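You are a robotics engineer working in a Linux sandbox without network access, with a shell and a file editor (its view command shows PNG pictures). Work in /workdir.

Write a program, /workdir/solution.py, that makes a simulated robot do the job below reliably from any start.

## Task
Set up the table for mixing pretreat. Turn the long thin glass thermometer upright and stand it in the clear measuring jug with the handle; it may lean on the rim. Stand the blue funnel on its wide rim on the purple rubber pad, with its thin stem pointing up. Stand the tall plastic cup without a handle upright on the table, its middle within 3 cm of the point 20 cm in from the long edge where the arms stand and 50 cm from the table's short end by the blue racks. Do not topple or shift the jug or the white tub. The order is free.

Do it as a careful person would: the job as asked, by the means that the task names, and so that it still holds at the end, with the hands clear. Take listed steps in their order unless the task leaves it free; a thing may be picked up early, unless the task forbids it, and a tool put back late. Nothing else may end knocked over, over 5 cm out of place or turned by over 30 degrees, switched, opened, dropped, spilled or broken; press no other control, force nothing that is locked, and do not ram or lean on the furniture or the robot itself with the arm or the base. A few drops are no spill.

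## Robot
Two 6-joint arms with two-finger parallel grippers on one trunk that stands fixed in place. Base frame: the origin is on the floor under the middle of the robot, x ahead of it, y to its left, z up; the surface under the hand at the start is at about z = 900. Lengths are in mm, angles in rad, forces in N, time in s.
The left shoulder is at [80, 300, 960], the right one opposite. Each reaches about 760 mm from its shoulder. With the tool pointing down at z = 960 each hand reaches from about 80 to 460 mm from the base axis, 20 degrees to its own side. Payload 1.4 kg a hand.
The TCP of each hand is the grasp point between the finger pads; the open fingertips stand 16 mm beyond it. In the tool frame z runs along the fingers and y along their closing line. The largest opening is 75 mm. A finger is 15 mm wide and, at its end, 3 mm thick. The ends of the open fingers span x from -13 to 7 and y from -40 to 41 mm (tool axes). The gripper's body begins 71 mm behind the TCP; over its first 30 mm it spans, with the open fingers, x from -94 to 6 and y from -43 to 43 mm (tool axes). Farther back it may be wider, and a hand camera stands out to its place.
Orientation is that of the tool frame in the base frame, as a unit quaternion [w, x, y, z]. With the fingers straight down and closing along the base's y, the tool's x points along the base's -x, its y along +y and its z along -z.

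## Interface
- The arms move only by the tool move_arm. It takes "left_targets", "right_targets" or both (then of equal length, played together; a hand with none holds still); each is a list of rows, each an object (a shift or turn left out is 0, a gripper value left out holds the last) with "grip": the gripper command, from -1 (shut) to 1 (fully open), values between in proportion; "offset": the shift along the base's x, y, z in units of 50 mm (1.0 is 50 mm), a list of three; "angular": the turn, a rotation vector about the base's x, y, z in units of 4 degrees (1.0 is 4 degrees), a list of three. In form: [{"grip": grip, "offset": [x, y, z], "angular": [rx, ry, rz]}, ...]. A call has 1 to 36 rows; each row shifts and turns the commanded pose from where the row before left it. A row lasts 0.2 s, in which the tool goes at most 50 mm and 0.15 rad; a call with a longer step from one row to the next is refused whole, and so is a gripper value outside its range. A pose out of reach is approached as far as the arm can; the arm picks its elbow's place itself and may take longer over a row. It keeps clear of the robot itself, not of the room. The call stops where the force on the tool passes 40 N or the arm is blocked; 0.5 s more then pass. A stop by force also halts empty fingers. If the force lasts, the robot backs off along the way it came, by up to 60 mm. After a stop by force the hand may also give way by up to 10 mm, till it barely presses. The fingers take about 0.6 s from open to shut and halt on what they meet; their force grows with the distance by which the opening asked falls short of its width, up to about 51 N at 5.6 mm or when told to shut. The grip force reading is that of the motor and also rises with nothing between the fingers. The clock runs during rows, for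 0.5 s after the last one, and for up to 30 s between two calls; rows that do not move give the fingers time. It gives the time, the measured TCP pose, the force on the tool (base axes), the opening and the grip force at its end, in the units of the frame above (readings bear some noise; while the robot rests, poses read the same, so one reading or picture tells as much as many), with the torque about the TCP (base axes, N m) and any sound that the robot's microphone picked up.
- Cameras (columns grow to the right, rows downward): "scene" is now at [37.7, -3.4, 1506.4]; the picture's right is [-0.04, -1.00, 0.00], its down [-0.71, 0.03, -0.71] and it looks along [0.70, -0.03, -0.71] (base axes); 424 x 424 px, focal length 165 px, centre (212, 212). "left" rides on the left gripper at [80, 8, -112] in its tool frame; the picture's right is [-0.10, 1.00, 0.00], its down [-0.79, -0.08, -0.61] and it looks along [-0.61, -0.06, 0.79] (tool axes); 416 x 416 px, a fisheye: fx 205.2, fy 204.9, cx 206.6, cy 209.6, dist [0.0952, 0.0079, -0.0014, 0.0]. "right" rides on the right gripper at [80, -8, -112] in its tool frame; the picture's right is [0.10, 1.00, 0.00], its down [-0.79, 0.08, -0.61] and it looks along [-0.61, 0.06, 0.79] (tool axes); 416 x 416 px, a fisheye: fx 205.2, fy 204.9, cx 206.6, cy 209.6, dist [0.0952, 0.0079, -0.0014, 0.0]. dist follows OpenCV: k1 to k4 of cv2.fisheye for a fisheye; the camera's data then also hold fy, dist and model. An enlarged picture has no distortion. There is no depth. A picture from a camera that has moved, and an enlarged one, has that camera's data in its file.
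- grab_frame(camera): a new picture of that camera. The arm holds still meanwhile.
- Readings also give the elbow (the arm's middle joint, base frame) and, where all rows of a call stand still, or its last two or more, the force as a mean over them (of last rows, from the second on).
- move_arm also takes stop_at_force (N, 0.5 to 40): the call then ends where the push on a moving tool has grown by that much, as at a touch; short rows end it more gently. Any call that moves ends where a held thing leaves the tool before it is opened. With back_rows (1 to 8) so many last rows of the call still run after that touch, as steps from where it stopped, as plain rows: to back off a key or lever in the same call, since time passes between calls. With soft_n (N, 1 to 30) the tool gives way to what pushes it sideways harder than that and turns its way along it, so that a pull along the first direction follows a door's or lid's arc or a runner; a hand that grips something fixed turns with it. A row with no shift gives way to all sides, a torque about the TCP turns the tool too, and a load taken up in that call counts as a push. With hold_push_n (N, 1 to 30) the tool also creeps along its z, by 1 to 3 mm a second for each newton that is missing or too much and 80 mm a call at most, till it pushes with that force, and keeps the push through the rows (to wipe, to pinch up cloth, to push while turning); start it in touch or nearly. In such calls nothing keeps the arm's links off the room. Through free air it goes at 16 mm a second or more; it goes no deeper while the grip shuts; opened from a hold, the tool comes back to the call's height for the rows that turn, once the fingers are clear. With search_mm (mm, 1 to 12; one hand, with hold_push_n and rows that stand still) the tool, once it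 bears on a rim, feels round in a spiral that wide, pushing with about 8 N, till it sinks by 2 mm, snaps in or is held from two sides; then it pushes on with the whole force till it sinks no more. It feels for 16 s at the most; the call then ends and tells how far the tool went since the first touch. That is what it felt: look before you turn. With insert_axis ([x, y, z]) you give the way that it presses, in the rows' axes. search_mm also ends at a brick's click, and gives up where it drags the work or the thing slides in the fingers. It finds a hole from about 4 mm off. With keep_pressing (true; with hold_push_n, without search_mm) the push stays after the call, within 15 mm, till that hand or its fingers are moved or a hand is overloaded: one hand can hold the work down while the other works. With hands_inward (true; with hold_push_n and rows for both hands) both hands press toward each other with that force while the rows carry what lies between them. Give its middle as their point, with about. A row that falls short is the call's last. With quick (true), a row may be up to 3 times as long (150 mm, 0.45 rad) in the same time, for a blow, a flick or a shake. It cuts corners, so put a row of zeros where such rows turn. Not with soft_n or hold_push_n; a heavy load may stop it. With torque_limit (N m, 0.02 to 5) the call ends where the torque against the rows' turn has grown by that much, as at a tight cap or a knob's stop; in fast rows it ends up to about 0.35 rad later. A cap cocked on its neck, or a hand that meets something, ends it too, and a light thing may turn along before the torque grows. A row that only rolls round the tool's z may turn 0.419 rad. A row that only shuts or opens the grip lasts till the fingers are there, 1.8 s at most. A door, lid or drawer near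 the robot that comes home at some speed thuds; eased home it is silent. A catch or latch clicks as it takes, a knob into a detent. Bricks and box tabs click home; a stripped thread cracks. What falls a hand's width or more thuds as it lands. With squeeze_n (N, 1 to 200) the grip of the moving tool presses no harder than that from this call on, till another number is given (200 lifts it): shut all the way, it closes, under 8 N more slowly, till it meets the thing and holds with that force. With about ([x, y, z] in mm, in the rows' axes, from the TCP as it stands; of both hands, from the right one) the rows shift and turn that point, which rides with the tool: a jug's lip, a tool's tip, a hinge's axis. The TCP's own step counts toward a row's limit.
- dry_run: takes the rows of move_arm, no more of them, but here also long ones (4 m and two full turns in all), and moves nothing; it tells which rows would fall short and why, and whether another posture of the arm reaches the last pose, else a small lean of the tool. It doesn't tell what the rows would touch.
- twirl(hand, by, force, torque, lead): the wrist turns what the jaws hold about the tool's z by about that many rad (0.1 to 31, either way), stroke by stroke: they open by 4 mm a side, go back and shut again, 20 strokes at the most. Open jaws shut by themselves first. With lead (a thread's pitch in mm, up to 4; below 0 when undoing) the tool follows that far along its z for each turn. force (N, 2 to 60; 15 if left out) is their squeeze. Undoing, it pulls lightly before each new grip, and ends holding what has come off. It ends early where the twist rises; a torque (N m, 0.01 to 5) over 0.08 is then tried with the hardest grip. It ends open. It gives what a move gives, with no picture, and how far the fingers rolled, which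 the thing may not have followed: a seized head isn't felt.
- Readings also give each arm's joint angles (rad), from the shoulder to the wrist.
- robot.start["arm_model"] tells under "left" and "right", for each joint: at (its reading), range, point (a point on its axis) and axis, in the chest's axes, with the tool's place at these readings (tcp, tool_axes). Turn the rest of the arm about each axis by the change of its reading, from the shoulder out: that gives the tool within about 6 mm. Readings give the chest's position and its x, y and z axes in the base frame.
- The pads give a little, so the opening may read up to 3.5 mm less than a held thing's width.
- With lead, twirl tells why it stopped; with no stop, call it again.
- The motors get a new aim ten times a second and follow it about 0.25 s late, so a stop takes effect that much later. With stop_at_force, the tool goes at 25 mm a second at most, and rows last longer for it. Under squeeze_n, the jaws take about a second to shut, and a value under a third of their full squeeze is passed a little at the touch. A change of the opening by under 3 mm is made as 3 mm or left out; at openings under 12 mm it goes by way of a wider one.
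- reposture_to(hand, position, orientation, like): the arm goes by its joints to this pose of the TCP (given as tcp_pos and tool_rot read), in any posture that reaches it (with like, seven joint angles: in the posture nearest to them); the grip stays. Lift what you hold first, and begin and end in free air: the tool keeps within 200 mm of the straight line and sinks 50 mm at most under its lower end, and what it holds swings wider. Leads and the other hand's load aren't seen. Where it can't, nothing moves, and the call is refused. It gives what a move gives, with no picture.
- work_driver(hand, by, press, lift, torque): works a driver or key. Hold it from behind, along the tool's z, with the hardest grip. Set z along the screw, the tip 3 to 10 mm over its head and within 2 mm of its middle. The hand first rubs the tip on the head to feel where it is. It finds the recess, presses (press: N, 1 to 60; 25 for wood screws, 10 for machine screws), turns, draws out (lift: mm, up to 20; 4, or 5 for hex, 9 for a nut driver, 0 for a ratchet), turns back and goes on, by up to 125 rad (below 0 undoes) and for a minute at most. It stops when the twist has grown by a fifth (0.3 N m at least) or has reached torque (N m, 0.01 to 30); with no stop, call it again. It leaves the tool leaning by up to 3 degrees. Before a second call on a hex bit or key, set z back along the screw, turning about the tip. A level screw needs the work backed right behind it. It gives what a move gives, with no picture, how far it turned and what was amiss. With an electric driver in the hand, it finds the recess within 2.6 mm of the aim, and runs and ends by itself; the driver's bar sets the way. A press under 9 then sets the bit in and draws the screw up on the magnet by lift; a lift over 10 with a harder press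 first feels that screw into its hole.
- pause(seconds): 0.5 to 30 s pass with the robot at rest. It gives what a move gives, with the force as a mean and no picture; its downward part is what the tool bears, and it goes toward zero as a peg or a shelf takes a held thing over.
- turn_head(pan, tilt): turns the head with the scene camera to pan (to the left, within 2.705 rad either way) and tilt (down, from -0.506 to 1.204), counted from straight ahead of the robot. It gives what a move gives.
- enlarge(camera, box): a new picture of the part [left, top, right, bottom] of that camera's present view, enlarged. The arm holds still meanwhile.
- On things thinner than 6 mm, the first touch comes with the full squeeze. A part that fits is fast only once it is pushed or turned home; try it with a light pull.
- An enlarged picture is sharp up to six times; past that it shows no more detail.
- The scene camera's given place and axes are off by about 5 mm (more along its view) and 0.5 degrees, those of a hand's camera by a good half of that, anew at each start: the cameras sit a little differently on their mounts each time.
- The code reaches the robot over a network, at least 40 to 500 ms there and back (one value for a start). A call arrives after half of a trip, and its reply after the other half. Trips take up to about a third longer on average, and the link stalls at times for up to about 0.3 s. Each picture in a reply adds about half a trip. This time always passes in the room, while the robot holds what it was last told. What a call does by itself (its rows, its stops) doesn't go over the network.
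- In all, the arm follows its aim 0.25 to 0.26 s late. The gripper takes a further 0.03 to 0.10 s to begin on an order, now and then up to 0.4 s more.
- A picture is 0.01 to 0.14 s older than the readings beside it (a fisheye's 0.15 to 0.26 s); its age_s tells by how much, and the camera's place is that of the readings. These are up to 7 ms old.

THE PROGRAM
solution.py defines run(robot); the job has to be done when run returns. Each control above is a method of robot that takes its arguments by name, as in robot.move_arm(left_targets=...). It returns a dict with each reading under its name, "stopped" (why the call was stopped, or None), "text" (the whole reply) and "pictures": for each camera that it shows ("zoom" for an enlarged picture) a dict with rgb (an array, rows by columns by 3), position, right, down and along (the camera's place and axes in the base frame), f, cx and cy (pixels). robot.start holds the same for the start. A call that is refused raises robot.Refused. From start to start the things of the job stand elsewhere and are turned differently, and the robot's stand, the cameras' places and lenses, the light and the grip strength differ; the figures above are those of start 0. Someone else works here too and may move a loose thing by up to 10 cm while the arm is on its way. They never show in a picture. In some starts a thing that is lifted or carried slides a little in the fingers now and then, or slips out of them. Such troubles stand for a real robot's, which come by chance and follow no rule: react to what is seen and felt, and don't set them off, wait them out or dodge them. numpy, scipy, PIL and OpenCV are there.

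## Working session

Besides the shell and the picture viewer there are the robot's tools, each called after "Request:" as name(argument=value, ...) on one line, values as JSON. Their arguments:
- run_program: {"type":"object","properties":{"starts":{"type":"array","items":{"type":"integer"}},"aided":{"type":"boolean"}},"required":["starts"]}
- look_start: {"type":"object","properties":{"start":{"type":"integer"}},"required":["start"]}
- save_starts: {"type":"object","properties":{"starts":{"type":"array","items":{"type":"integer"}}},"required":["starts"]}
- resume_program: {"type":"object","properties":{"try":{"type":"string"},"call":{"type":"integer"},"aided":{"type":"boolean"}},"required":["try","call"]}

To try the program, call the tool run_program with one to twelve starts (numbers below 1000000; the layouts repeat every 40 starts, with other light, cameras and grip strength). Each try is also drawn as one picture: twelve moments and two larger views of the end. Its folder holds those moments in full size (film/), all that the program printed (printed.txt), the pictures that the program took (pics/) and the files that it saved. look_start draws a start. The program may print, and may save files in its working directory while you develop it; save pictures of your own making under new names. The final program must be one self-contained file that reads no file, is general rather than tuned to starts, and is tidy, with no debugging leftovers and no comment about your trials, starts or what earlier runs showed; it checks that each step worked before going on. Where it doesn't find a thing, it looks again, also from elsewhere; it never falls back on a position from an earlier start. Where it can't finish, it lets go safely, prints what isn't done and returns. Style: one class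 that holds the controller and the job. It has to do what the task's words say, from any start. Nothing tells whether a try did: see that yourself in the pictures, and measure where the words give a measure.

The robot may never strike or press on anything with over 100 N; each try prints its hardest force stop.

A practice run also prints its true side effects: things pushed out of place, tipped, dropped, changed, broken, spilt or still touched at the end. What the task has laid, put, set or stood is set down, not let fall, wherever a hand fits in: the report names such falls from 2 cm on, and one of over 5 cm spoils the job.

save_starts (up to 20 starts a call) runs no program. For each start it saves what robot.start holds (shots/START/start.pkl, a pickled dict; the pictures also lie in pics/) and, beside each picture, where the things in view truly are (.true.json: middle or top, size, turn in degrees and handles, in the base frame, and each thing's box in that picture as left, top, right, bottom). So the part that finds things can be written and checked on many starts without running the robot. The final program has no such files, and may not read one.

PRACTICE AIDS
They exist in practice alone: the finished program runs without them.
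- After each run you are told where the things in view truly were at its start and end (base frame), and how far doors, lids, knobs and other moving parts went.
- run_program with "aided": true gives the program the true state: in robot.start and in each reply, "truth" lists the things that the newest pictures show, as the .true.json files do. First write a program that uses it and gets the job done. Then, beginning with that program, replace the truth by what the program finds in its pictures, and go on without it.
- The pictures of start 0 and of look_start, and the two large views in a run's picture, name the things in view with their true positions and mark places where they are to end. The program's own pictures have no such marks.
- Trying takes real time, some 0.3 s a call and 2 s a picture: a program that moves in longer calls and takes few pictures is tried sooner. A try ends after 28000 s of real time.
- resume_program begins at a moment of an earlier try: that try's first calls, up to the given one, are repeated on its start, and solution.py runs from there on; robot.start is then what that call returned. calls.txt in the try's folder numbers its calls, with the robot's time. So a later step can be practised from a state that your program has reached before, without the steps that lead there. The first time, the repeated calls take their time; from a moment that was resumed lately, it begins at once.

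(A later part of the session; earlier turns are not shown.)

View /workdir/runs/043_start2026/film.png

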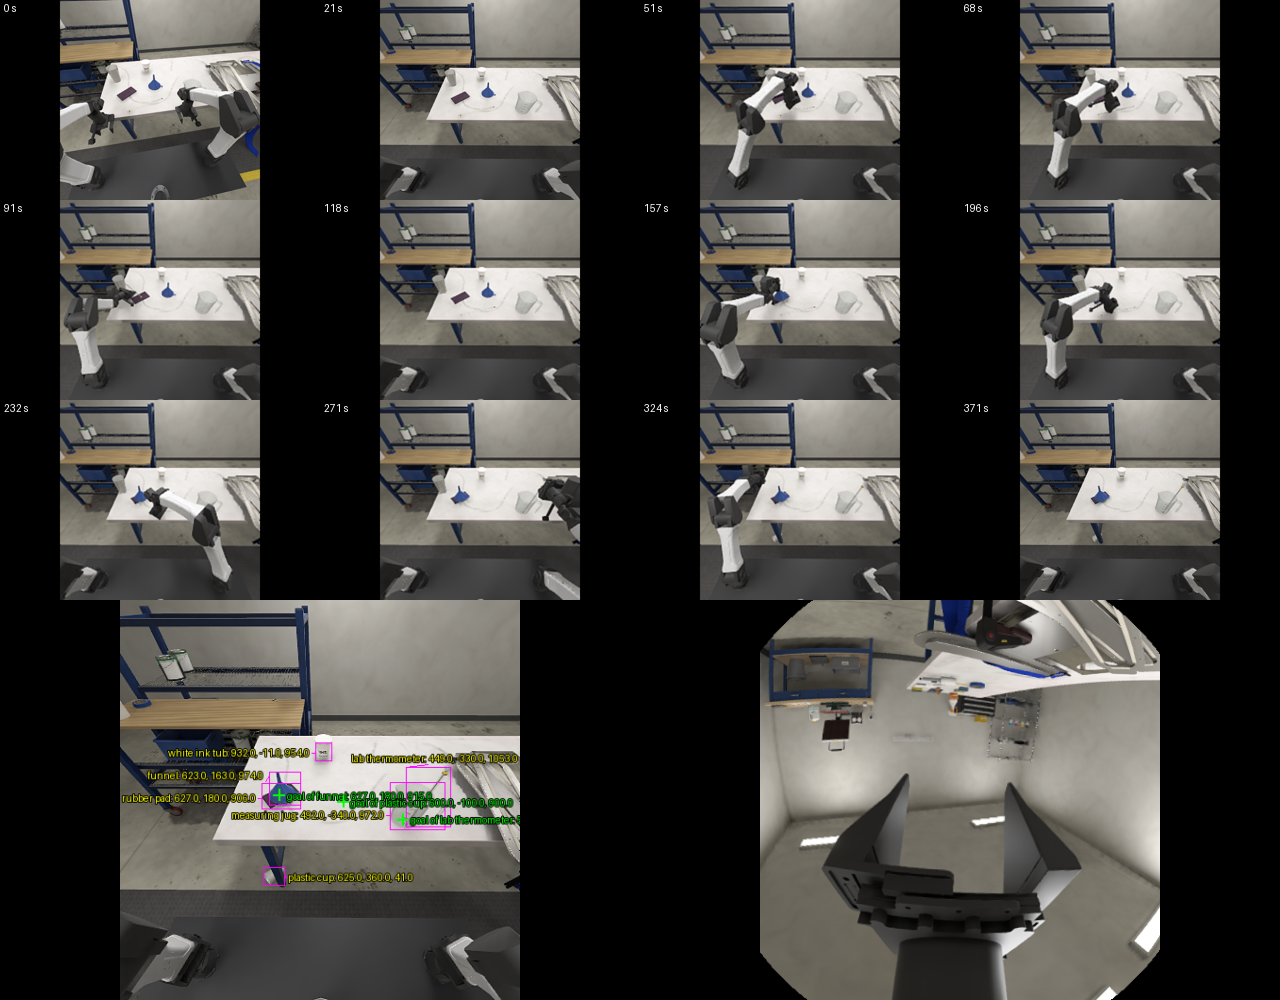

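View /workdir/runs/043_start2030/film.png

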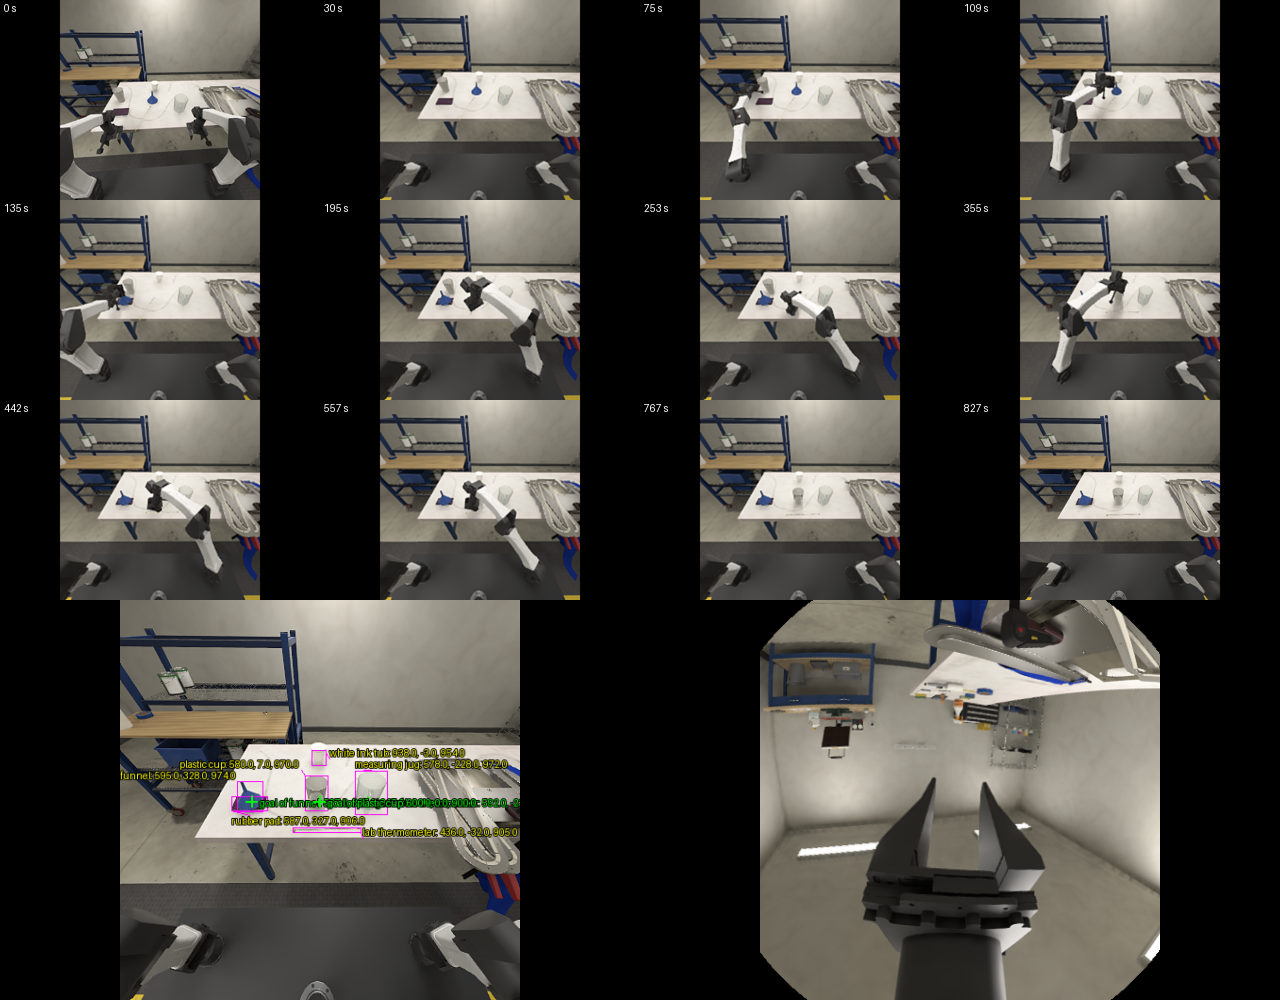

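```bash
cd /workdir && cat src/h_job.py
```

```text
    # ------------------------------------------------------------------ the job

    def within_reach(self, transfer, end):
        """Whether the arm, with the play that it has, gets to the transfer's poses at that end ('from' or 'to')."""
        name, hand = transfer['name'], transfer['hand']
        in_jug = end == 'to' and self.stands(name, transfer['place'])
        poses = self.key_poses(name, hand, transfer[end], transfer['grip'], in_jug)
        return all(self.reachable(hand, pose) for pose in poses)

    def revise(self, transfer):
        """Chooses the hand's grip anew, now that the play of its joints is known."""
        name, hand, place = transfer['name'], transfer['hand'], transfer['place']
        source, target = self.site(name, self.scene[name], self.scene), self.site(name, place, self.scene)
        options = [option for option in self.transfers(name, source, target, place) if option['hand'] == hand]
        if not options:
            raise self.Trouble(f'the {hand} hand has no room for a grip')
        transfer.update(options[0])

    def locate(self, name, hand, doubt):
        """Finds a thing with the hand's camera, and by it where the hand truly is; the origin of the thing's frame."""
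        sight = self.sight_rod(hand, doubt) if name == 'rod' else self.sight_upright(hand, name, doubt)
        if sight is None:
            raise self.Trouble(f'the {hand} hand does not see the {name} where it was')
        self.play[hand], self.scene[name] = sight
        return self.scene[name][0] if name == 'rod' else self.scene[name]

    def come_near(self, name, hand, pose, opening):
        """Takes the empty hand to short of a pose, where it sees the thing and clears it even if that was moved."""
        offsets = [(35, 35), (30, 50), (25, 70), (60, 50), (90, 50), (120, 50), (120, 80), (10, 20), (0, 0)]
        if name == 'rod':
            offsets[:0] = (25, -5), (15, 0)
        lookouts = self.joints_for(hand, np.array([self.drawn_back(hand, pose, up, back) for up, back in offsets]))
        self.open_to(hand, opening)
        for margin in (MAY_MOVE, 0):
            widened = self.cylinders_of(name, self.scene[name]) + [0, 0, margin, 0]
            cylinders = np.vstack([self.obstacles(self.scene), widened])
            for q in lookouts[self.clearance(hand, lookouts, cylinders, opening) > 0]:
                path = self.free_path(hand, self.true_joints(hand), q, cylinders, opening)
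                if path is not None:
                    return self.follow(hand, path, 0.9)
        raise self.Trouble(f'no clear way for the {hand} arm')

    def line_up(self, transfer):
        """Brings the open hand before the thing, guided by its camera; the pose in which to shut it."""
        name, hand, looks = transfer['name'], transfer['hand'], 0
        for attempt in range(7):
            if looks == 0:
                waiting = self.approach(name, hand, transfer['from'] @ transfer['grip'])
                self.come_near(name, hand, waiting, OPENING[name])
            transfer['from'][:3, 3] = self.locate(name, hand, 0.2 if looks else 0.35 if attempt else 0.7)
            looks += 1
            pose = transfer['from'] @ transfer['grip']
            waiting = self.approach(name, hand, pose)
            if not (self.within_reach(transfer, 'from') and self.within_reach(transfer, 'to')):
                self.revise(transfer)
                looks = 0
            elif looks > 1 and np.linalg.norm((self.true_pose(hand) - waiting)[:3, 3]) < 6:
                return pose
            else:
                self.settle(hand, waiting, 3.0, 2)
        raise self.Trouble(f'the {hand} hand cannot line up with the {name}')

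    def touch_down(self, hand, pose):
        """Lowers the tool over a pose till the fingertips or their load bear lightly on something; whether they do."""
        for depth in range(0, 43, 6):
            before = self.true_pose(hand)[2, 3]
            self.slide(hand, self.shift(-depth * UP) @ pose, 0.1)
            height = self.true_pose(hand)[2, 3]
            if height > pose[2, 3] - depth + 5 and before - height < 1.5:
                return True
        return False

    def straddle_rod(self, transfer, pose):
        """Sets the fingertips on the table on both sides of the thermometer, and notes where along it they are."""
        hand = transfer['hand']
        self.settle(hand, self.shift(14 * UP) @ pose, 2.5, 2)
        if not self.touch_down(hand, pose):
            raise self.Trouble("the fingers don't find the table")
        height = self.true_pose(hand)[2, 3]
        slopes = (self.tool_pose(hand, self.true_joints(hand) + 0.001 * PLAY_MODES)[:, 2, 3] - height) / 0.001
        self.play[hand] = self.strayed(hand, slopes * (pose[2, 3] - height) / (slopes @ slopes))
        transfer['from'][:3, 3] = self.locate('rod', hand, 0.3)
        along, across, _ = (np.linalg.inv(transfer['from']) @ self.true_pose(hand) - transfer['grip'])[:3, 3]
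        if abs(across) > OPENING['rod'] / 2 - ROD_RADIUS:
            raise self.Trouble('the thermometer is not between the fingers')
        transfer['seen grip'] = self.shift([along, 0, 0]) @ transfer['grip']

    def pick(self, transfer):
        """Takes the thing and lifts it a little."""
        name, hand = transfer['name'], transfer['hand']
        pose = self.line_up(transfer)
        transfer['near'] = True
        if name == 'rod':
            self.straddle_rod(transfer, pose)
        else:
            self.settle(hand, pose, 1.5)
            transfer['seen grip'] = np.linalg.inv(transfer['from']) @ self.true_pose(hand)
        self.shut(hand, SQUEEZE[name])
        transfer['held'] = True
        self.settle(hand, self.lifted(name, hand, transfer['from'] @ transfer['grip']), 5.0, 2)
        self.check_hold(transfer)

    def check_hold(self, transfer):
        """Makes sure that the thing is in the hand, and notes how it sits there."""
        name, hand = transfer['name'], transfer['hand']
        seen = None if name == 'rod' else self.sight_held(hand, name, transfer['seen grip'])
        if self.width(hand) < 3 and (seen is None or name != 'cup'):
            transfer['held'] = False
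            raise self.Trouble(f'the {name} is not in the hand')
        if seen is not None:
            transfer['seen grip'] = seen

    def carry(self, transfer):
        """Takes the lifted thing to above its new place."""
        name, hand, place = transfer['name'], transfer['hand'], transfer['place']
        if not self.within_reach(transfer, 'to'):
            in_jug = self.stands(name, place)
            frames = self.frames_in_jug(place[0]) if in_jug else self.frames_at(name, place)
            cylinders = self.obstacles(self.scene, name)
            (cost,), (transfer['to'],) = self.rate(name, hand, frames, transfer['grip'][None], cylinders, in_jug)
            if not np.isfinite(cost):
                raise self.Trouble(f'the {hand} hand has no room to set it down')
        path = self.carry_path(transfer, self.scene)
        self.follow(hand, path, 0.6)
        transfer['way back'] = path[::-1]
        self.check_hold(transfer)

    def resting_pose(self, transfer, frame):
        """The tool pose that rests the held thing on its place, as upright as the arm can hold it there."""
        name, hand, grip = transfer['name'], transfer['hand'], transfer['seen grip']
        radius = PROFILE[name][0][0] if name in PROFILE else 0.0
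        for share in (1.0, 0.7, 0.4, 0.0):
            pose = self.between(frame @ transfer['grip'], frame @ grip, share)
            thing = pose @ np.linalg.inv(grip)
            pose = self.shift(frame[:3, 3] + radius * np.hypot(*thing[:2, 2]) * UP - thing[:3, 3]) @ pose
            q = self.joints_for(hand, self.shift(np.outer([-2, 14], UP)) @ pose)
            if self.clearance(hand, q, self.obstacles(self.scene, name), OPENING[name]).min() > 0:
                break
        return pose

    def set_down(self, transfer, frame):
        """Lowers the thing onto the table or the pad, and lets go."""
        hand, pose = transfer['hand'], self.resting_pose(transfer, frame)
        self.settle(hand, self.shift(14 * UP) @ pose, 3.0, 1)
        self.touch_down(hand, pose)
        self.let_go(transfer)

    def release(self, transfer, opening):
        """Eases off, so that the arm doesn't spring down on the thing, and opens the hand."""
        hand = transfer['hand']
        self.command(hand, [self.read_pose(hand)], 0.25)
        transfer['held'] = False
        self.open_to(hand, opening)

    def let_go(self, transfer):
        """Opens the hand and draws it off the thing."""
        name, hand = transfer['name'], transfer['hand']
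        self.release(transfer, OPENING[name])
        self.settle(hand, self.approach(name, hand, self.true_pose(hand)), 6.0, 2)
        transfer['near'] = False

    def stand_in_jug(self, transfer):
        """Lowers the thermometer into the jug under the scene camera's eye, and lets it lean on the rim."""
        hand, frame = transfer['hand'], transfer['to'].copy()
        outward = ROD_OFF_MIDDLE * self.unit(frame[:3, 0] * [1, 1, 0])

        def pose_for(height, share):
            frame[:3, 3] = self.scene['jug'] + (JUG_FLOOR + height) * UP + share * outward
            pose = frame @ transfer['seen grip']
            if not self.reachable(hand, pose):
                pose = self.true_pose(hand)
                pose = self.shift(frame[:3, 3] - (pose @ np.linalg.inv(transfer['seen grip']))[:3, 3]) @ pose
            return pose

        self.sight_again('jug', hand)
        for look in range(5):
            transfer['seen grip'], marks = self.sight_held_rod(hand, transfer['seen grip'], False)
            pose = pose_for(OVER_JUG, 0.0)
            error = (self.true_pose(hand) @ np.linalg.inv(transfer['seen grip']) - frame)[:3]
            if marks and np.hypot(*error[:2, 3]) < 7 + 3 * look and np.linalg.norm(error[:, 0]) < 0.05 + 0.02 * look:
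                break
            self.settle(hand, pose, 3.0, 2)
        else:
            raise self.Trouble('the thermometer does not come over the middle of the jug')
        transfer['way back'] = np.vstack([self.true_joints(hand), transfer['way back']])
        self.settle(hand, pose_for(22, 0.4), 3.0, 1)
        if not self.touch_down(hand, pose_for(4, 0.4)) or self.width(hand) < 3:
            raise self.Trouble("the thermometer does not come down on the jug's floor")
        self.command(hand, [self.read_pose(hand)], 0.25)
        height = (self.true_pose(hand) @ np.linalg.inv(transfer['seen grip']))[2, 3] - TABLE_Z - JUG_FLOOR
        felt_grip = self.shift([height, 0, 0]) @ transfer['seen grip']
        transfer['seen grip'], marks = self.sight_held_rod(hand, felt_grip, True)
        share = 1.0 if marks == 2 else 0.7
        self.slide(hand, self.shift(14 * UP) @ self.true_pose(hand))
        self.settle(hand, pose_for(10, share), 2.0, 2)
        self.settle(hand, pose_for(0, share), 2.0, 2)
        self.release(transfer, 14)
        transfer['near'] = False
        for opening in (24, MAX_OPENING):
            self.open_to(hand, opening)
        ways = [self.true_pose(hand) @ self.shift([0, 0, -back]) for back in (100, 85, 65, 45)]
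        self.slide(hand, next((way for way in ways if self.reachable(hand, way)), ways[0]), 0.4)

    def swing_rod(self, transfer, frame):
        """Takes the held thermometer to a frame, if there is a clear way; whether it did."""
        hand, grip = transfer['hand'], transfer['seen grip']
        path = self.low_path(hand, self.true_joints(hand), self.joints_for(hand, frame @ grip),
                             self.obstacles(self.scene, 'rod'), self.load('rod', grip))
        if path is not None:
            self.follow(hand, path, 0.6)
            transfer['way back'] = np.vstack([path[::-1], *transfer.get('way back', ())])
        return path is not None

    def rake(self, transfer):
        """Draws a thing that the fingers don't reach nearer with the held thermometer."""
        name, hand = transfer['raked'], transfer['hand']
        _, (rake,) = self.rate_rakes(name, hand, transfer['seen grip'][None])
        if rake is None or not self.swing_rod(transfer, rake[0][0]):
            raise self.Trouble(f'it does not get behind the {name}')
        track, _, place = rake
        if self.sight_again(name, hand) > 12:
            raise self.Trouble(f'the {name} has moved')
        transfer['seen grip'], marks = self.sight_held_rod(hand, transfer['seen grip'], False)
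        if not marks:
            raise self.Trouble('it does not show in the hand')
        for frame, pace in zip(track, (0.25, 0.25, 0.12, 0.15, 0.25)):
            self.slide(hand, frame @ transfer['seen grip'], pace)
        self.scene[name] = place

    def lay_aside(self, transfer):
        """Lays the held thermometer back where it was or, if there is no room now, on another free place."""
        hand, cylinders = transfer['hand'], self.obstacles(self.scene, 'rod')
        for place in itertools.chain([self.scene['rod']], self.stopovers('rod', self.scene)):
            (cost,), (frame,) = self.rate('rod', hand, self.frames_at('rod', place), transfer['grip'][None], cylinders)
            fits = np.isfinite(cost) and self.room_for('rod', place, self.scene) > 0
            if fits and self.swing_rod(transfer, self.lifted('rod', hand, frame)):
                transfer['place'] = place
                return self.set_down(transfer, frame)
        raise self.Trouble('there is no free place for it')

    def put_back(self, transfer):
        """Returns a thing that is still in the hand to where it was taken."""
        hand = transfer['hand']
        if 'way back' in transfer:
            self.follow(hand, self.through([self.true_joints(hand), *transfer['way back']], 0.04), 0.6)
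        self.set_down(transfer, transfer['from'])

    def recover(self, transfer):
        """After trouble: sets down what is still held, frees the fingers and takes the hand home."""
        name, hand = transfer['name'], transfer['hand']
        if transfer.get('held') and (name == 'cup' or self.width(hand) > 3):
            self.back_out(self.put_back, transfer)
        if transfer.get('near'):
            self.back_out(self.let_go, transfer)
        self.back_out(self.go_home, hand)

    def back_out(self, step, subject):
        try:
            step(subject)
        except self.mishaps as trouble:
            print(f'While backing out: {trouble}')

    def make(self, transfer):
        """Takes one thing to its new place; after trouble, that grip is trusted less."""
        name, hand = transfer['name'], transfer['hand']
        try:
            self.pick(transfer)
            if 'raked' in transfer:
                self.rake(transfer)
                self.lay_aside(transfer)
            elif self.stands(name, transfer['place']):
                self.carry(transfer)
                self.stand_in_jug(transfer)
            else:
                self.carry(transfer)
                self.set_down(transfer, transfer['to'])
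            self.scene[name] = transfer['place']
            self.laid[name].append(transfer['place'])
            self.go_home(hand)
        except self.mishaps as trouble:
            print(f'Moving the {name}: {trouble}')
            self.mistrust[name, hand][transfer['number']] += 1.5
            self.recover(transfer)

    def draw_nearer(self, sweep):
        """Sweeps a far thing a little nearer, guided by the hand's camera."""
        name, hand, side = sweep['name'], sweep['hand'], sweep['side']
        try:
            self.come_near(name, hand, sweep['poses'][0], 0)
            for look in range(2):
                self.locate(name, hand, 0.2 if look else 0.7)
                sweep = self.best_sweep(name, hand, (side,))
                if sweep is None:
                    self.sweep_limit[name] = self.remoteness(self.scene[name])[0] - 8
                    raise self.Trouble(f'the {hand} hand does not get beside it')
                self.settle(hand, sweep['poses'][look], 3.0, 2)
            for pose, pace in zip(sweep['poses'][2:], (0.1, 0.12, 0.3)):
                self.slide(hand, pose, pace)
            self.go_home(hand)
        except self.mishaps as trouble:
            print(f'Drawing the {name} nearer: {trouble}')
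            self.recover({'name': name, 'hand': hand})

    def choose(self, names):
        """The next transfer for these things; the thermometer stays out of the jug while it may be needed as a rake."""
        far = tuple(name for name in names if name in FAR and self.remoteness(self.scene[name])[0] > FAR[name] + 10)
        if far and 'rod' in names:
            others = tuple(name for name in names if name not in (*far, 'rod'))
            if transfer := self.next_rake(far) or self.next_transfer(others):
                return transfer
        return self.next_transfer(names)

    def work(self):
        """Makes one step after the other, with a new look at the table after each."""
        transfers, sweeps = dict.fromkeys(TASKS, MAX_TRANSFERS), dict.fromkeys(FAR, MAX_SWEEPS)
        gauged = {hand: self.gauge(hand) for hand in SIDE}
        while True:
            self.play = dict(gauged)
            self.survey()
            names = tuple(name for name in TASKS if transfers[name] > 0 and name in self.scene
                          and not self.is_done(name))
            if sweep := self.next_sweep([name for name in names if sweeps.get(name)]):
                sweeps[sweep['name']] -= 1
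                self.draw_nearer(sweep)
            elif transfer := self.choose(names):
                transfers[transfer['name']] -= 1
                self.make(transfer)
            else:
                return

    def run(self):
        try:
            self.wake()
            self.face_table()
            self.work()
        except self.mishaps as trouble:
            print(f'Giving up: {trouble}')
        undone = [text for name, text in TASKS.items() if not self.is_done(name)]
        print('Not done: ' + '; '.join(undone) if undone else 'The table is set.')


def run(robot):
    PretreatTable(robot).run()
```

```bash
cd /workdir && cat src/g_look.py
```

```text
    # ------------------------------------------------------------------ looking

    def enlarged(self, middle, size):
        """A square of the scene camera's picture, enlarged."""
        width = self.lens['hidden'].shape[0]
        size = int(np.clip(size, 72, width))
        left, top = (int(np.clip(m - size / 2, 0, width - size)) for m in middle)
        reply = self.robot.enlarge(camera='scene', box=[left, top, left + size, top + size])
        return self.as_view(reply['pictures']['zoom'])

    def close_up(self, points):
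        """The scene camera's view of these points."""
        pixels = self.project(self.displaced(self.lens, self.head_error), points)
        view = self.enlarged((pixels.min(0) + pixels.max(0)) / 2, np.ptp(pixels, axis=0).max() + 16)
        return self.displaced(view, self.head_error)

    def view_round(self, foot, radius, height):
        """The scene camera's view of an upright cylinder."""
        ring = foot + radius * self.heading(np.arange(8) * np.pi / 4)
        return self.close_up(np.vstack([ring, ring + height * UP]))

    def overview(self, rows):
        """The scene camera's view of the whole work area, put together from that many rows of enlargements."""
        focal, centre = self.lens['focal'][0], self.lens['centre']
        size, span = 0.87 * focal / rows ** 0.8, min(2.4 * focal, 2 * centre[0])
        columns = sorted(np.linspace(-1, 1, int(span / size + 1.15)) * (span - size) / 2, key=abs)
        return self.stitch([self.enlarged(centre + [u, v], size)
                            for v in np.linspace(-1, 1, rows) * (0.87 * focal - size) / 2 for u in columns])

    def hand_view(self, hand):
        """The hand camera's view, placed by the readings, with the gripper marked as hidden."""
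        view = self.as_view(self.robot.grab_frame(camera=hand)['pictures'][hand])
        half = self.width(hand) / 2
        tip = [(7, 0, 16), (-6, 0, 16), (7, 3, 16), (7, 0, -8), (7, 6, -8), (-20, 0, -8), (-20, 6, -8)]
        root = tip[3:] + [(7, 2, -70), (7, 25, -45), (7, 25, -75), (-94, 2, -62), (-94, 25, -62)]
        parts = [(np.array(part) + [0, half, 0]) * [1, side, 1] for part in (tip, root) for side in (1, -1)]
        body = np.array([(x, y, z) for x, z in ((8, -58), (-20, -160), (40, -160)) for y in np.linspace(-62, 62, 5)])
        return self.masked(view, *(self.apply(self.read_pose(hand), part) for part in (*parts, body)))

    def strayed(self, hand, modes):
        """The play of the joints, changed by so much in each of its modes."""
        return self.play[hand] + modes @ PLAY_MODES

    def as_read(self, hand, modes):
        """What takes true points to where the readings would put them, if the play is changed that way."""
        q = self.read_joints(hand)
        return self.tool_pose(hand, q) @ np.linalg.inv(self.tool_pose(hand, q + self.strayed(hand, modes)))

    def moved(self, pose, points, tangents):
        return self.apply(pose, points), tangents @ np.swapaxes(pose[..., :3, :3], -1, -2)

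    def best_fit(self, view, outlines, guesses, model, spread, prior, width=4.0):
        """Fits a model from the few guesses whose outlines the picture supports best, seeking edges that far."""
        def oddness(x):
            return 0.004 * np.sum(((x - prior) / spread) ** 2, -1)

        merits, fits = self.support(view, *outlines, 0.9 + width / 4.5) - oddness(guesses), []
        for _ in range(int(width) - 1):
            start = guesses[merits.argmax()]
            merits[np.abs((guesses - start) / spread).max(1) < 0.6] = -1
            fits.append(self.fit_edges(model, start, spread, [*np.arange(width, 1.5, -1), 1.5, 1.2, 1.2], prior))
        return max(fits, key=lambda fit: fit[1][0] + 0.1 * sum(fit[1][1:]) - oddness(fit[0]))

    @staticmethod
    def strewn(prior, spread, count):
        """Parameter sets that are strewn round the prior."""
        return prior + spread * np.random.default_rng(0).normal(size=(count, len(prior)))

    def sight_upright(self, hand, name, doubt):
        """From the hand camera's view of the cup or funnel: the play of the joints and its foot, or None."""
        view, foot = self.hand_view(hand), self.scene[name]
        edges = [(points[::2], tangents[::2]) for points, tangents in self.table_edges(self.corner, self.inward)[1:]]

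        def outline(x):
            eye = self.apply(np.linalg.inv(self.as_read(hand, x[:6])), view['eye'][None])[0]
            return self.outline(name, foot, eye - np.append(x[6:], 0), 3)

        def parts(x, held):
            back = self.as_read(hand, x[..., :6])
            thing = self.moved(back @ self.shift(x[..., 6:] @ np.eye(2, 3)), *outline(held))
            return [thing] + [self.moved(back, *edge) for edge in edges]

        prior, spread = np.zeros(8), np.append([doubt] * 6, [5 * doubt + 1.5] * 2)
        guesses = self.strewn(prior, spread, int(5000 * doubt))
        outlines = [np.concatenate(column, 1) for column in zip(*parts(guesses, prior))]
        x, merits = self.best_fit(view, outlines, guesses, lambda x, held: [(view, *part) for part in parts(x, held)],
                                  spread, prior, 3 + 5 * doubt)
        return (self.strayed(hand, x[:6]), foot + np.append(x[6:], 0)) if merits[0] > SIGHT_MERIT[name] else None

    def sight_rod(self, hand, doubt):
        """From the hand camera's view of the thermometer: the play of the joints and its place, or None."""
        view, (end, way) = self.hand_view(hand), self.scene['rod']
        axis, tangents = (np.vstack([part, part]) for part in self.segment(end + 25 * way, end + 270 * way, 5))
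        across = np.outer(np.repeat([1, -1], len(axis) // 2), self.unit(np.cross(way, view['eye'] - end)))

        def placed(x):
            return self.as_read(hand, x[..., :6]) @ self.shift(x[..., 6:8] @ np.eye(2, 3))

        def marks(x):
            return self.apply(placed(x), end + np.outer([BULB_AT, COLLAR_AT], way))

        def shaft(u):
            x = by_marks + u @ leeway
            return self.moved(placed(x), axis + (SHAFT_RADIUS + x[..., 8, None, None]) * across, tangents)

        by_marks, leeway, seen = self.fit_marks(view, marks, np.append([doubt] * 6, [4, 4, 0.7]), 30)
        prior, spread = np.zeros(9), np.ones(9)
        guesses = self.strewn(prior, spread, 4000)
        u, (merit,) = self.best_fit(view, shaft(guesses), guesses, lambda u, _: [(view, *shaft(u))], spread, prior)
        shaft_shows = merit > SIGHT_MERIT['rod']
        x = by_marks + u @ leeway * shaft_shows
        return (self.strayed(hand, x[:6]), (end + np.append(x[6:8], 0), way)) if seen or shaft_shows else None

    def sight_held(self, hand, name, grip):
        """The grip in which the hand camera sees the cup or funnel, or None if it doesn't see it in the hand."""
        view, tool = self.hand_view(hand), self.read_pose(hand)

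        def frame(x):
            swing = self.shift(x[..., :3]) @ self.turn(1, x[..., 3]) @ self.turn(0, x[..., 4])
            return tool @ np.linalg.inv(grip) @ self.shift(grip[:3, 3]) @ swing @ self.shift(-grip[:3, 3])

        def outline(x):
            return self.outline(name, np.zeros(3), self.apply(np.linalg.inv(frame(x)), view['eye'][None])[0], 3)

        def model(x, held):
            return [(view, *self.moved(frame(x), *outline(held)))]

        fits = []
        for swing in (0.03, 0.3):
            guesses = np.array(list(itertools.product((-8, -4, 0, 4, 8), (-3, 0, 3), np.arange(-24, 7, 3),
                                                      swing * np.linspace(-2.5, 2.5, 11), (-0.06, 0, 0.06))), float)
            fits.append(self.best_fit(view, self.moved(frame(guesses), *outline(np.zeros(5))), guesses, model,
                                      np.array([5, 3, 8, swing, 0.05]), np.zeros(5)))
            if fits[0][1][0] > 0.7:
                break
        x, merits = fits[-1] if fits[-1][1][0] > fits[0][1][0] + 0.15 else fits[0]
        seen = np.linalg.inv(frame(x)) @ tool
        tip = self.apply(seen, np.array([[6.5, 0, 16.0]]))[0]
        return seen if merits[0] > SIGHT_MERIT[name] and tip[2] < PROFILE[name][-1][1] + 4 else None

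    def without_arm(self, view, hand):
        """The scene camera's view with a hand and its forearm marked as hidden."""
        corners = np.array(list(itertools.product((-0.85, 0.85), repeat=3)))
        elbow, forearm, _, tool = self.links(hand, self.true_joints(hand))
        centres = self.apply(tool, HAND_BALLS[:, :3])
        balls = [centre + radius * corners for centre, radius in zip(centres, HAND_BALLS[:, 3])]
        return self.masked(view, np.vstack([link[:3, 3] + ARM_RADIUS * corners for link in (elbow, forearm)]), *balls)

    def sight_again(self, name, hand):
        """Makes sure with the scene camera where the jug, the cup or the funnel stands; how far from where it was."""
        before = self.scene[name]
        view = self.without_arm(self.view_round(before, 150, 145), hand)
        foot, merit = self.fit_upright(view, name, before)
        if name == 'funnel' and merit < 0.5:
            foot = self.find_funnel(view, self.scene.get('pad'))
        elif name != 'funnel' and self.rank_places(view, name, foot[None])[0] < 0.45:
            foot = self.find_vessel(view, name, [], before)
        if foot is None:
            raise self.Trouble(f'the {name} is not where it was')
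        self.scene[name] = foot
        return np.linalg.norm(foot - before)

    def sight_held_rod(self, hand, grip, in_jug):
        """The grip in which the scene camera sees the held thermometer, and how many of its two marks show."""
        tool = self.true_pose(hand)

        def frame(x):
            swing = self.shift(x[:3]) @ self.turn(1, x[3]) @ self.turn(2, x[4])
            return tool @ np.linalg.inv(grip) @ self.shift([grip[0, 3], 0, 0]) @ swing @ self.shift([-grip[0, 3], 0, 0])

        def marks(x):
            return self.apply(frame(x), np.outer([BULB_AT, COLLAR_AT], [1, 0, 0]))

        margins = 45 * np.vstack([np.eye(3), -np.eye(3)])
        view = self.close_up(np.vstack([marks(np.zeros(5)) + margin for margin in margins]))
        if in_jug:
            x, _, seen = self.fit_marks(view, marks, np.array([1.5, 7, 7, 0.02, 0.02]), 22, 'pale red')
        else:
            x, _, seen = self.fit_marks(view, marks, np.array([7, 5, 5, 0.1, 0.1]), 55)
        return np.linalg.inv(frame(x)) @ tool, len(seen)

    def aim_head(self, pan):
        self.reading = self.robot.turn_head(pan=float(pan), tilt=self.head_tilt)
        self.lens = self.as_view(self.robot.grab_frame(camera='scene')['pictures']['scene'])

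    def face_table(self):
        """Aims the head at the table and finds its edges."""
        for tilt, rows in ((0.81, 1), (0.81, 2), (0.73, 2), (0.89, 2)):
            self.head_tilt = tilt
            self.aim_head(0)
            if self.find_table(self.overview(rows)):
                return
        raise self.Trouble('the table does not show')

    def view_from(self, hand, bearing):
        """The hand camera's view from high over the near edge, or None if there is no room for the hand there.

        The table's edges in that view tell the play of the joints.
        """
        lookout = np.array([bearing, *LOOKOUT, 0, 0])
        path = self.empty_path(hand, lookout)
        if path is None or self.clearance(hand, lookout, self.obstacles(self.scene), self.width(hand)) < 15:
            return None
        self.follow(hand, path, 0.9)
        view, edges = self.hand_view(hand), self.table_edges(self.corner, self.inward)

        def parts(x):
            return [self.moved(self.as_read(hand, x), *edge) for edge in edges]

        prior, spread = np.zeros(6), np.ones(6)
        guesses = self.strewn(prior, spread, 6000)
        outlines = [np.concatenate(column, 1) for column in zip(*parts(guesses))]
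        x, merits = self.best_fit(view, outlines, guesses, lambda x, _: [(view, *part) for part in parts(x)],
                                  spread, prior, 6)
        if min(merits[0], merits[2]) > 0.4:
            self.play[hand] = self.strayed(hand, x)
        (eye,), axes = self.moved(np.linalg.inv(self.as_read(hand, prior)), view['eye'][None], view['axes'])
        return dict(view, eye=eye, axes=axes)

    def gauge(self, hand):
        """The play of an arm's joints."""
        self.view_from(hand, -0.15 * SIDE[hand])
        self.go_home(hand)
        return self.play[hand]

    def take_stock(self, view):
        """Adds to the scene what it lacks and the view shows."""
        for name in THINGS:
            feet = {other: foot for other, foot in self.scene.items() if other in PROFILE}
            if name in self.scene:
                continue
            if name == 'pad':
                place = self.find_pad(view)
            elif name == 'rod':
                place = self.find_lying_rod(view)
            elif name == 'funnel':
                place = self.find_funnel(view, self.scene.get('pad'))
            else:
                place = self.find_vessel(self.without(view, feet), name, feet.values())
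            if place is not None:
                self.scene[name] = place

    def look_in_jug(self, view=None):
        """Adds the thermometer to a scene that lacks it, if it stands in the jug."""
        if 'jug' in self.scene and 'rod' not in self.scene:
            view = view or self.view_round(self.scene['jug'], 120, ROD_LENGTH)
            place = self.find_standing_rod(view, self.scene['jug'])
            if place is not None:
                self.scene['rod'] = self.scene['jug'], place[1]

    def look_over(self, rows):
        """Adds to the scene what the scene camera shows; pad, jug and tub may stay hidden once they were seen."""
        if len(self.scene) < len(THINGS):
            self.take_stock(self.displaced(self.overview(rows), self.head_error))
            for name in self.last_seen.keys() - TASKS.keys():
                self.scene.setdefault(name, self.last_seen[name])
            self.look_in_jug()
            if 'jug' in self.scene and 'rod' not in self.scene:
                self.aim_head(0.6 * np.arctan2(self.scene['jug'][1], self.scene['jug'][0]))
                self.look_in_jug()
                self.aim_head(0)

    def survey(self):
        """Looks at the whole table; for what doesn't show, more closely, then with the hands' cameras, then again."""
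        self.last_seen.update(self.scene)
        self.scene = {}
        self.look_over(1)
        self.look_over(2)
        for hand in SIDE:
            if len(self.scene) < len(THINGS):
                for bearing in (0.1, -0.4, -0.9):
                    if view := self.view_from(hand, SIDE[hand] * bearing):
                        self.take_stock(view)
                        self.look_in_jug(view)
                self.go_home(hand)
        self.look_over(2)

    def is_done(self, name):
        place = self.scene.get(name)
        if place is None:
            return False
        if name == 'cup':
            return np.linalg.norm(place - self.on_table(SPOT_IN, SPOT_ALONG)) < 21
        if name == 'funnel':
            return 'pad' in self.scene and self.pad_gap(self.scene['pad'], place) < -24
        return self.stands(name, place)
```

```bash
cd /workdir && ls runs/043_start2030; ls runs/043_start2030/pics | wc -l; sed -n 1,3p runs/043_start2030/calls.txt | cut -c1-200; awk '{print}' runs/043_start2030/calls.txt | grep -n -i "enlarge" | cut -c1-120 | sed -n 30,110p
```

```text
calls.txt
film
film.png
pics
printed.txt
solution.py
250
1 1.4 s move_arm
2 2.6 s move_arm
3 8.8 s move_arm
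151:151 272.3 s enlarge
152:152 272.5 s enlarge
177:177 319.9 s enlarge
178:178 320.0 s enlarge
179:179 320.2 s enlarge
208:208 371.1 s enlarge
209:209 371.2 s enlarge
210:210 371.4 s enlarge
227:227 406.2 s enlarge
238:238 431.7 s enlarge
239:239 431.8 s enlarge
240:240 431.9 s enlarge
253:253 463.1 s enlarge
265:265 489.2 s enlarge
266:266 489.4 s enlarge
267:267 489.5 s enlarge
280:280 521.1 s enlarge
290:290 544.3 s enlarge
291:291 544.5 s enlarge
292:292 544.6 s enlarge
311:311 580.3 s enlarge
323:323 606.3 s enlarge
324:324 606.5 s enlarge
325:325 606.6 s enlarge
346:346 644.8 s enlarge
347:347 645.0 s enlarge
348:348 645.1 s enlarge
365:365 679.1 s enlarge
376:376 704.1 s enlarge
377:377 704.3 s enlarge
378:378 704.4 s enlarge
393:393 738.4 s enlarge
406:406 767.4 s enlarge
407:407 767.6 s enlarge
408:408 767.7 s enlarge
425:425 801.5 s enlarge
436:436 826.7 s enlarge
437:437 826.9 s enlarge
438:438 827.0 s enlarge
```

```bash
cd /workdir && sed -n 145,200p runs/043_start2026/calls.txt | cut -c1-200; ls runs/043_start2026/pics | tail -80 | tr '\n' ' '
```

```text
145 272.6 s move_arm
146 273.9 s move_arm
147 275.9 s move_arm
148 278.9 s move_arm
149 279.7 s reposture_to
150 279.8 s enlarge
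151 280.0 s enlarge
152 280.2 s enlarge
153 281.8 s enlarge
154 283.3 s move_arm
155 288.1 s move_arm
156 288.3 s grab_frame
157 291.0 s move_arm
158 291.9 s move_arm
159 292.0 s grab_frame
160 294.0 s move_arm
161 294.8 s move_arm
162 296.1 s move_arm
163 297.0 s move_arm
164 298.1 s move_arm
165 301.3 s move_arm
166 303.1 s move_arm
167 303.2 s grab_frame
168 306.4 s move_arm
169 308.7 s move_arm
170 309.5 s move_arm
171 311.1 s move_arm
172 312.6 s move_arm
173 313.8 s move_arm
174 314.9 s move_arm
175 316.3 s move_arm
176 317.7 s move_arm
177 318.8 s move_arm
178 320.0 s move_arm
179 320.8 s move_arm
180 322.1 s move_arm
181 323.7 s move_arm
182 328.9 s move_arm
183 329.8 s reposture_to
184 329.9 s enlarge
185 330.1 s enlarge
186 330.3 s enlarge
187 331.9 s enlarge
188 332.1 s enlarge
189 332.3 s enlarge
190 332.5 s enlarge
191 332.7 s enlarge
192 332.9 s enlarge
193 333.1 s enlarge
194 333.3 s enlarge
195 333.5 s enlarge
196 333.6 s enlarge
197 333.9 s enlarge
198 338.1 s move_arm
199 338.3 s grab_frame
200 341.5 s move_arm
156_zoom.json 156_zoom.png 157_zoom.json 157_zoom.png 160_zoom.json 160_zoom.png 165_zoom.json 165_zoom.png 177_zoom.json 177_zoom.png 178_zoom.json 178_zoom.png 179_zoom.json 179_zoom.png 180_zoom.json 180_zoom.png 184_left.json 184_left.png 187_left.json 187_left.png 195_left.json 195_left.png 214_zoom.json 214_zoom.png 215_zoom.json 215_zoom.png 216_zoom.json 216_zoom.png 217_zoom.json 217_zoom.png 218_zoom.json 218_zoom.png 219_zoom.json 219_zoom.png 220_zoom.json 220_zoom.png 221_zoom.json 221_zoom.png 222_zoom.json 222_zoom.png 223_zoom.json 223_zoom.png 224_zoom.json 224_zoom.png 225_zoom.json 225_zoom.png 226_zoom.json 226_zoom.png 227_zoom.json 227_zoom.png 229_left.json 229_left.png 232_left.json 232_left.png 234_left.json 234_left.png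 238_right.json 238_right.png 241_right.json 241_right.png 244_zoom.json 244_zoom.png 245_zoom.json 245_zoom.png 246_zoom.json 246_zoom.png 247_zoom.json 247_zoom.png 248_zoom.json 248_zoom.png 249_zoom.json 249_zoom.png 250_zoom.json 250_zoom.png 251_zoom.json 251_zoom.png 252_zoom.json 252_zoom.png 253_zoom.json 253_zoom.png 
```

```bash
cd /workdir && cat src/c_find.py | sed -n 60,330p
```

```text
                'blue': np.minimum(blue - red - 0.35, blue - green - 0.2),
                'white': np.minimum(red, green) + 0.45,
                'purple': np.minimum(np.minimum(red, blue) - green - 0.08, -0.6 - green)}[colour]

    def patches(self, view, colour):
        """Patches of a colour as (strength, pixels), the strongest first."""
        excess = self.excess(view, colour)
        count, labels, stats, _ = cv2.connectedComponentsWithStats(((excess > 0) & ~view['hidden']).astype(np.uint8))
        strengths = np.bincount(labels.ravel(), np.maximum(excess, 0).ravel(), count)
        order = [k for k in np.argsort(-strengths) if k > 0 and stats[k, cv2.CC_STAT_AREA] >= 3]
        return [(strengths[k], np.argwhere(labels == k)[:, ::-1] + 0.5) for k in order[:60]]

    def rank_places(self, view, name, feet):
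        """How well the outline of an upright cup, jug or tub shows with its foot at each of these places."""
        (r0, _), (r1, height), (rim, top) = PROFILE[name][0], PROFILE[name][1], PROFILE[name][-1]
        offset = view['eye'] - feet
        bearing = np.arctan2(offset[:, 1], offset[:, 0])[:, None]
        radius_at_eye = r0 + (r1 - r0) / height * offset[:, 2:]
        half = np.arccos(np.clip(radius_at_eye / np.hypot(offset[:, :1], offset[:, 1:2]), -1, 1))
        around = np.linspace(0, 2 * np.pi, 16, endpoint=False)
        up = np.linspace(0.08, 0.88, 7)[:, None]
        base = bearing + half * np.linspace(-1, 1, 9)
        wall = [(out * (r0 + (r1 - r0) * up) + height * up * UP, out * (r1 - r0) + height * UP + 0 * up)
                for out in (self.heading(bearing + half), self.heading(bearing - half))]
        rings = [(r0 * self.heading(base), self.heading(base + np.pi / 2)),
                 (rim * self.heading(bearing + around) + top * UP, self.heading(bearing + around + np.pi / 2))]
        points, tangents = (np.concatenate(column, axis=1) for column in zip(*wall, *rings))
        return self.support(view, feet[:, None] + points, tangents, 0.9)

    def fit_upright(self, view, name, foot):
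        """The foot of an upright thing that stands about there, and how well its outline shows."""
        def model(x, held):
            points, tangents = self.outline(name, np.append(held, foot[2]), view['eye'], 4)
            return [(view, points + np.append(x - held, 0), tangents)]

        scale = view['focal'][0] / np.linalg.norm(foot - view['eye'])
        x, (merit,) = self.fit_edges(model, foot[:2], [15, 15], [max(1.2, scale * w) for w in (8, 5, 3, 2, 1.5, 1.5)])
        return np.append(x, foot[2]), merit

    def masked(self, view, *bodies):
        """The view with the pictures of these convex sets of points marked as hidden."""
        hidden = view['hidden'].astype(np.uint8)
        for points in bodies:
            hull = cv2.convexHull(np.clip(self.project(view, points), -3000, 3000).astype(np.int32))
            cv2.fillConvexPoly(hidden, hull, 1)
            cv2.polylines(hidden, [hull], True, 1, 7)
        return dict(view, hidden=hidden > 0)

    def without(self, view, feet):
        """The view with upright things, given by name and foot, marked as hidden."""
        for name, foot in feet.items():
            rings = [foot + r * self.heading(np.linspace(0, 2 * np.pi, 24)) + z * UP for r, z in PROFILE[name]]
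            view = self.masked(view, *(np.vstack(pair) for pair in zip(rings, rings[1:])))
        return view

    def find_vessel(self, view, name, taken, near=None):
        """The foot of the upright cup, jug or tub; it doesn't share a place with any of the feet in taken."""
        xs, ys = np.meshgrid(np.arange(25, TABLE_DEPTH - 20, 5), np.arange(25, WORK_LENGTH, 6))
        feet = self.on_table(xs.ravel(), ys.ravel())
        if near is not None:
            feet = feet[np.linalg.norm(feet - near, axis=1) < 130]
        for foot in taken:
            feet = feet[np.linalg.norm(feet - foot, axis=1) > 70]
        merits, leads = self.rank_places(view, name, feet), []
        for _ in range(3):
            best = feet[merits.argmax()]
            leads.append(self.fit_upright(view, name, best)[0])
            merits[np.linalg.norm(feet - best, axis=1) < 30] = -1
        merits = self.rank_places(view, name, np.array(leads))
        return leads[merits.argmax()] if merits.max() > MIN_MERIT[name] else None

    def find_handle(self, view, jug):
        """The ways that the jug's handle may point, by the dark strip that it makes."""
        ways = self.heading(np.radians(np.arange(0.0, 360.0, 2.0)))
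        strips = jug + np.linspace(95, 98, 14)[:, None] * ways[:, None] + np.outer(np.linspace(38, 120, 14), UP)
        across = self.unit(np.cross(strips - view['eye'], UP))
        side_on = (across * ways[:, None]).sum(-1, keepdims=True) ** 2
        half = np.sqrt(7 ** 2 * side_on + 12 ** 2 * (1 - side_on))
        light = np.log(view['rgb'].mean(-1))
        outside, inside = (np.array([self.sample(light, self.project(view, strips + side * (half + step) * across))
                                     for side in (1, -1)]) for step in (1.4, -1.4))
        merits = np.clip(outside - inside, -0.03, 0.05).mean(-1).min(0)
        return ways[2::5][merits.reshape(-1, 5).max(1) > merits.max() - 0.012]

    def find_funnel(self, view, pad):
        """The foot of the funnel where it stands on its rim, on the table or on the pad."""
        for _, pixels in self.patches(view, 'blue'):
            middle = self.cast(view, pixels.mean(0), TABLE_Z + 25)
            area = len(pixels) * (np.linalg.norm(middle - view['eye']) / view['focal'][0]) ** 2
            if self.edge_gap(middle) > 0 and 3000 < area < 16000:
                on_pad = pad is not None and self.pad_gap(pad, middle) < 40
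                guess = np.append(middle[:2], TABLE_Z + on_pad * PAD_SIZE[2])
                guesses = [guess, *(guess + 12 * self.heading(np.arange(6) * np.pi / 3))]
                foot, merit = max((self.fit_upright(view, 'funnel', at) for at in guesses), key=lambda fit: fit[1])
                if merit > 0.55:
                    return foot
        return None

    def pad_gap(self, pad, point):
        """How far the point lies outside the pad, seen from above; below zero inside it."""
        offset = point - pad[0]
        return np.maximum(abs(offset @ pad[1]) - PAD_SIZE[0] / 2, abs(offset @ np.cross(pad[1], UP)) - PAD_SIZE[1] / 2)

    def find_pad(self, view):
        """The middle of the pad's top and the way of its length: where it covers most purple and least bare table."""
        step = 2.5
        xs, ys = np.meshgrid(np.arange(0, TABLE_DEPTH, step), np.arange(0, WORK_LENGTH, step))
        spots = self.on_table(xs, ys) + PAD_SIZE[2] * UP
        pixels = self.project(view, spots - 4 * UP)
        purple, white = ((self.sample(self.excess(view, colour), pixels) > 0) & self.in_sight(view, pixels)
                         for colour in ('purple', 'white'))
        votes = cv2.morphologyEx(purple.astype(np.float32), cv2.MORPH_OPEN, np.ones((2, 2))) - white
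        around = spots[:73, :73] - spots[36, 36]
        best = 1200 / step ** 2, None
        for way in self.heading(np.radians(np.arange(0.0, 180.0, 4.0))):
            shape = (self.pad_gap((0, way), around) < 2).astype(np.float32)
            cover = cv2.filter2D(votes, -1, shape, borderType=cv2.BORDER_CONSTANT)
            if cover.max() > best[0]:
                best = cover.max(), (spots[cover > 0.98 * cover.max()].mean(0), way)
        return best[1]

    def find_lying_rod(self, view):
        """The lower end of the thermometer and its direction, where it lies on the table."""
        marks = []
        for colour in ('red', 'yellow'):
            spots = [(strength, self.cast(view, pixels.mean(0), TABLE_Z + ROD_RADIUS), len(pixels))
                     for strength, pixels in self.patches(view, colour)]
            marks.append([(strength, p) for strength, p, count in spots if self.edge_gap(p) > -100
                          and count * (np.linalg.norm(p - view['eye']) / view['focal'][0]) ** 2 < 700])
        pairs = [(a * b, bulb, collar) for a, bulb in marks[0] for b, collar in marks[1]
                 if abs(np.linalg.norm(collar - bulb) - COLLAR_AT + BULB_AT) < 20
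                 and self.edge_gap((bulb + collar) / 2) > 0]
        if not pairs:
            return None
        _, bulb, collar = max(pairs, key=lambda pair: pair[0])
        way = self.unit(collar - bulb)
        return (bulb + collar) / 2 - way * (BULB_AT + COLLAR_AT) / 2, way

    def find_standing_rod(self, view, jug):
        """The lower end of the thermometer and its direction, where its shaft runs from its collar into the jug."""
        floor = jug + [(x, y, 10) for x in range(-48, 49, 2) for y in range(-48, 49, 2) if np.hypot(x, y) < 49]
        best = MIN_MERIT['rod'], None
        for (_, pixels), side in itertools.product(self.patches(view, 'yellow')[:3], (-1, 1)):
            ray = self.ray(view, pixels.mean(0))
            nearest = (floor - view['eye']) @ ray
            spare = (COLLAR_AT - 5) ** 2 - np.sum((floor - view['eye']) ** 2, 1) + nearest ** 2
            ways = self.unit(view['eye'] + np.outer(nearest + side * np.sqrt(np.maximum(spare, 0)), ray) - floor)
            fits = (spare > 0) & (ways[:, 2] > 0.75) & (np.hypot(*(floor + ways * 135 / ways[:, 2:] - jug).T[:2]) < 68)
            if fits.any():
                ends, ways = floor[fits, None], ways[fits, None]
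                across = SHAFT_RADIUS * self.unit(np.cross(ways, view['eye'] - ends))
                axis = ends + np.arange(5, COLLAR_AT - 20, 5)[:, None] * ways
                points = np.hstack([axis + across, axis - across])
                merits = self.support(view, points, ways + 0 * points, 0.9)
                if merits.max() > best[0]:
                    best = merits.max(), (ends[merits.argmax(), 0], ways[merits.argmax(), 0])
        return best[1]

    def fit_marks(self, view, marks, spread, doubt, bulb='red'):
        """Adjusts parameters till bulb and collar, which marks(x) gives, are where the picture shows them.

        Looks up to about doubt mm from where they are expected. Returns the parameters, the independent ways in which
        they may still be off (one standard deviation in each row), and the colours that were seen.
        """
        x, seen = np.zeros(len(spread)), {}
        for k, colour in enumerate((bulb, 'yellow')):
            expected = marks(x)[k]
            scale = view['focal'][0] / np.linalg.norm(expected - view['eye'])
            spots = [(min(strength / scale ** 2, 10), pixels.mean(0)) for strength, pixels in self.patches(view, colour)
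                     if len(pixels) < (300, 700)[k] * scale ** 2]
            weights = [strength * np.exp(-2 * np.sum((at - self.project(view, expected)) ** 2) / (scale * doubt) ** 2)
                       for strength, at in spots]
            if spots and max(weights) > 1:
                seen[colour] = k, spots[np.argmax(weights)][1], scale

        def misfit(x):
            pixels = self.project(view, marks(x * spread))
            return np.concatenate([x] + [(pixels[k] - at) / (1.5 * scale) for k, at, scale in seen.values()])

        fit = least_squares(misfit, x)
        return fit.x * spread, np.linalg.cholesky(np.linalg.inv(fit.jac.T @ fit.jac)).T * spread, list(seen)
```

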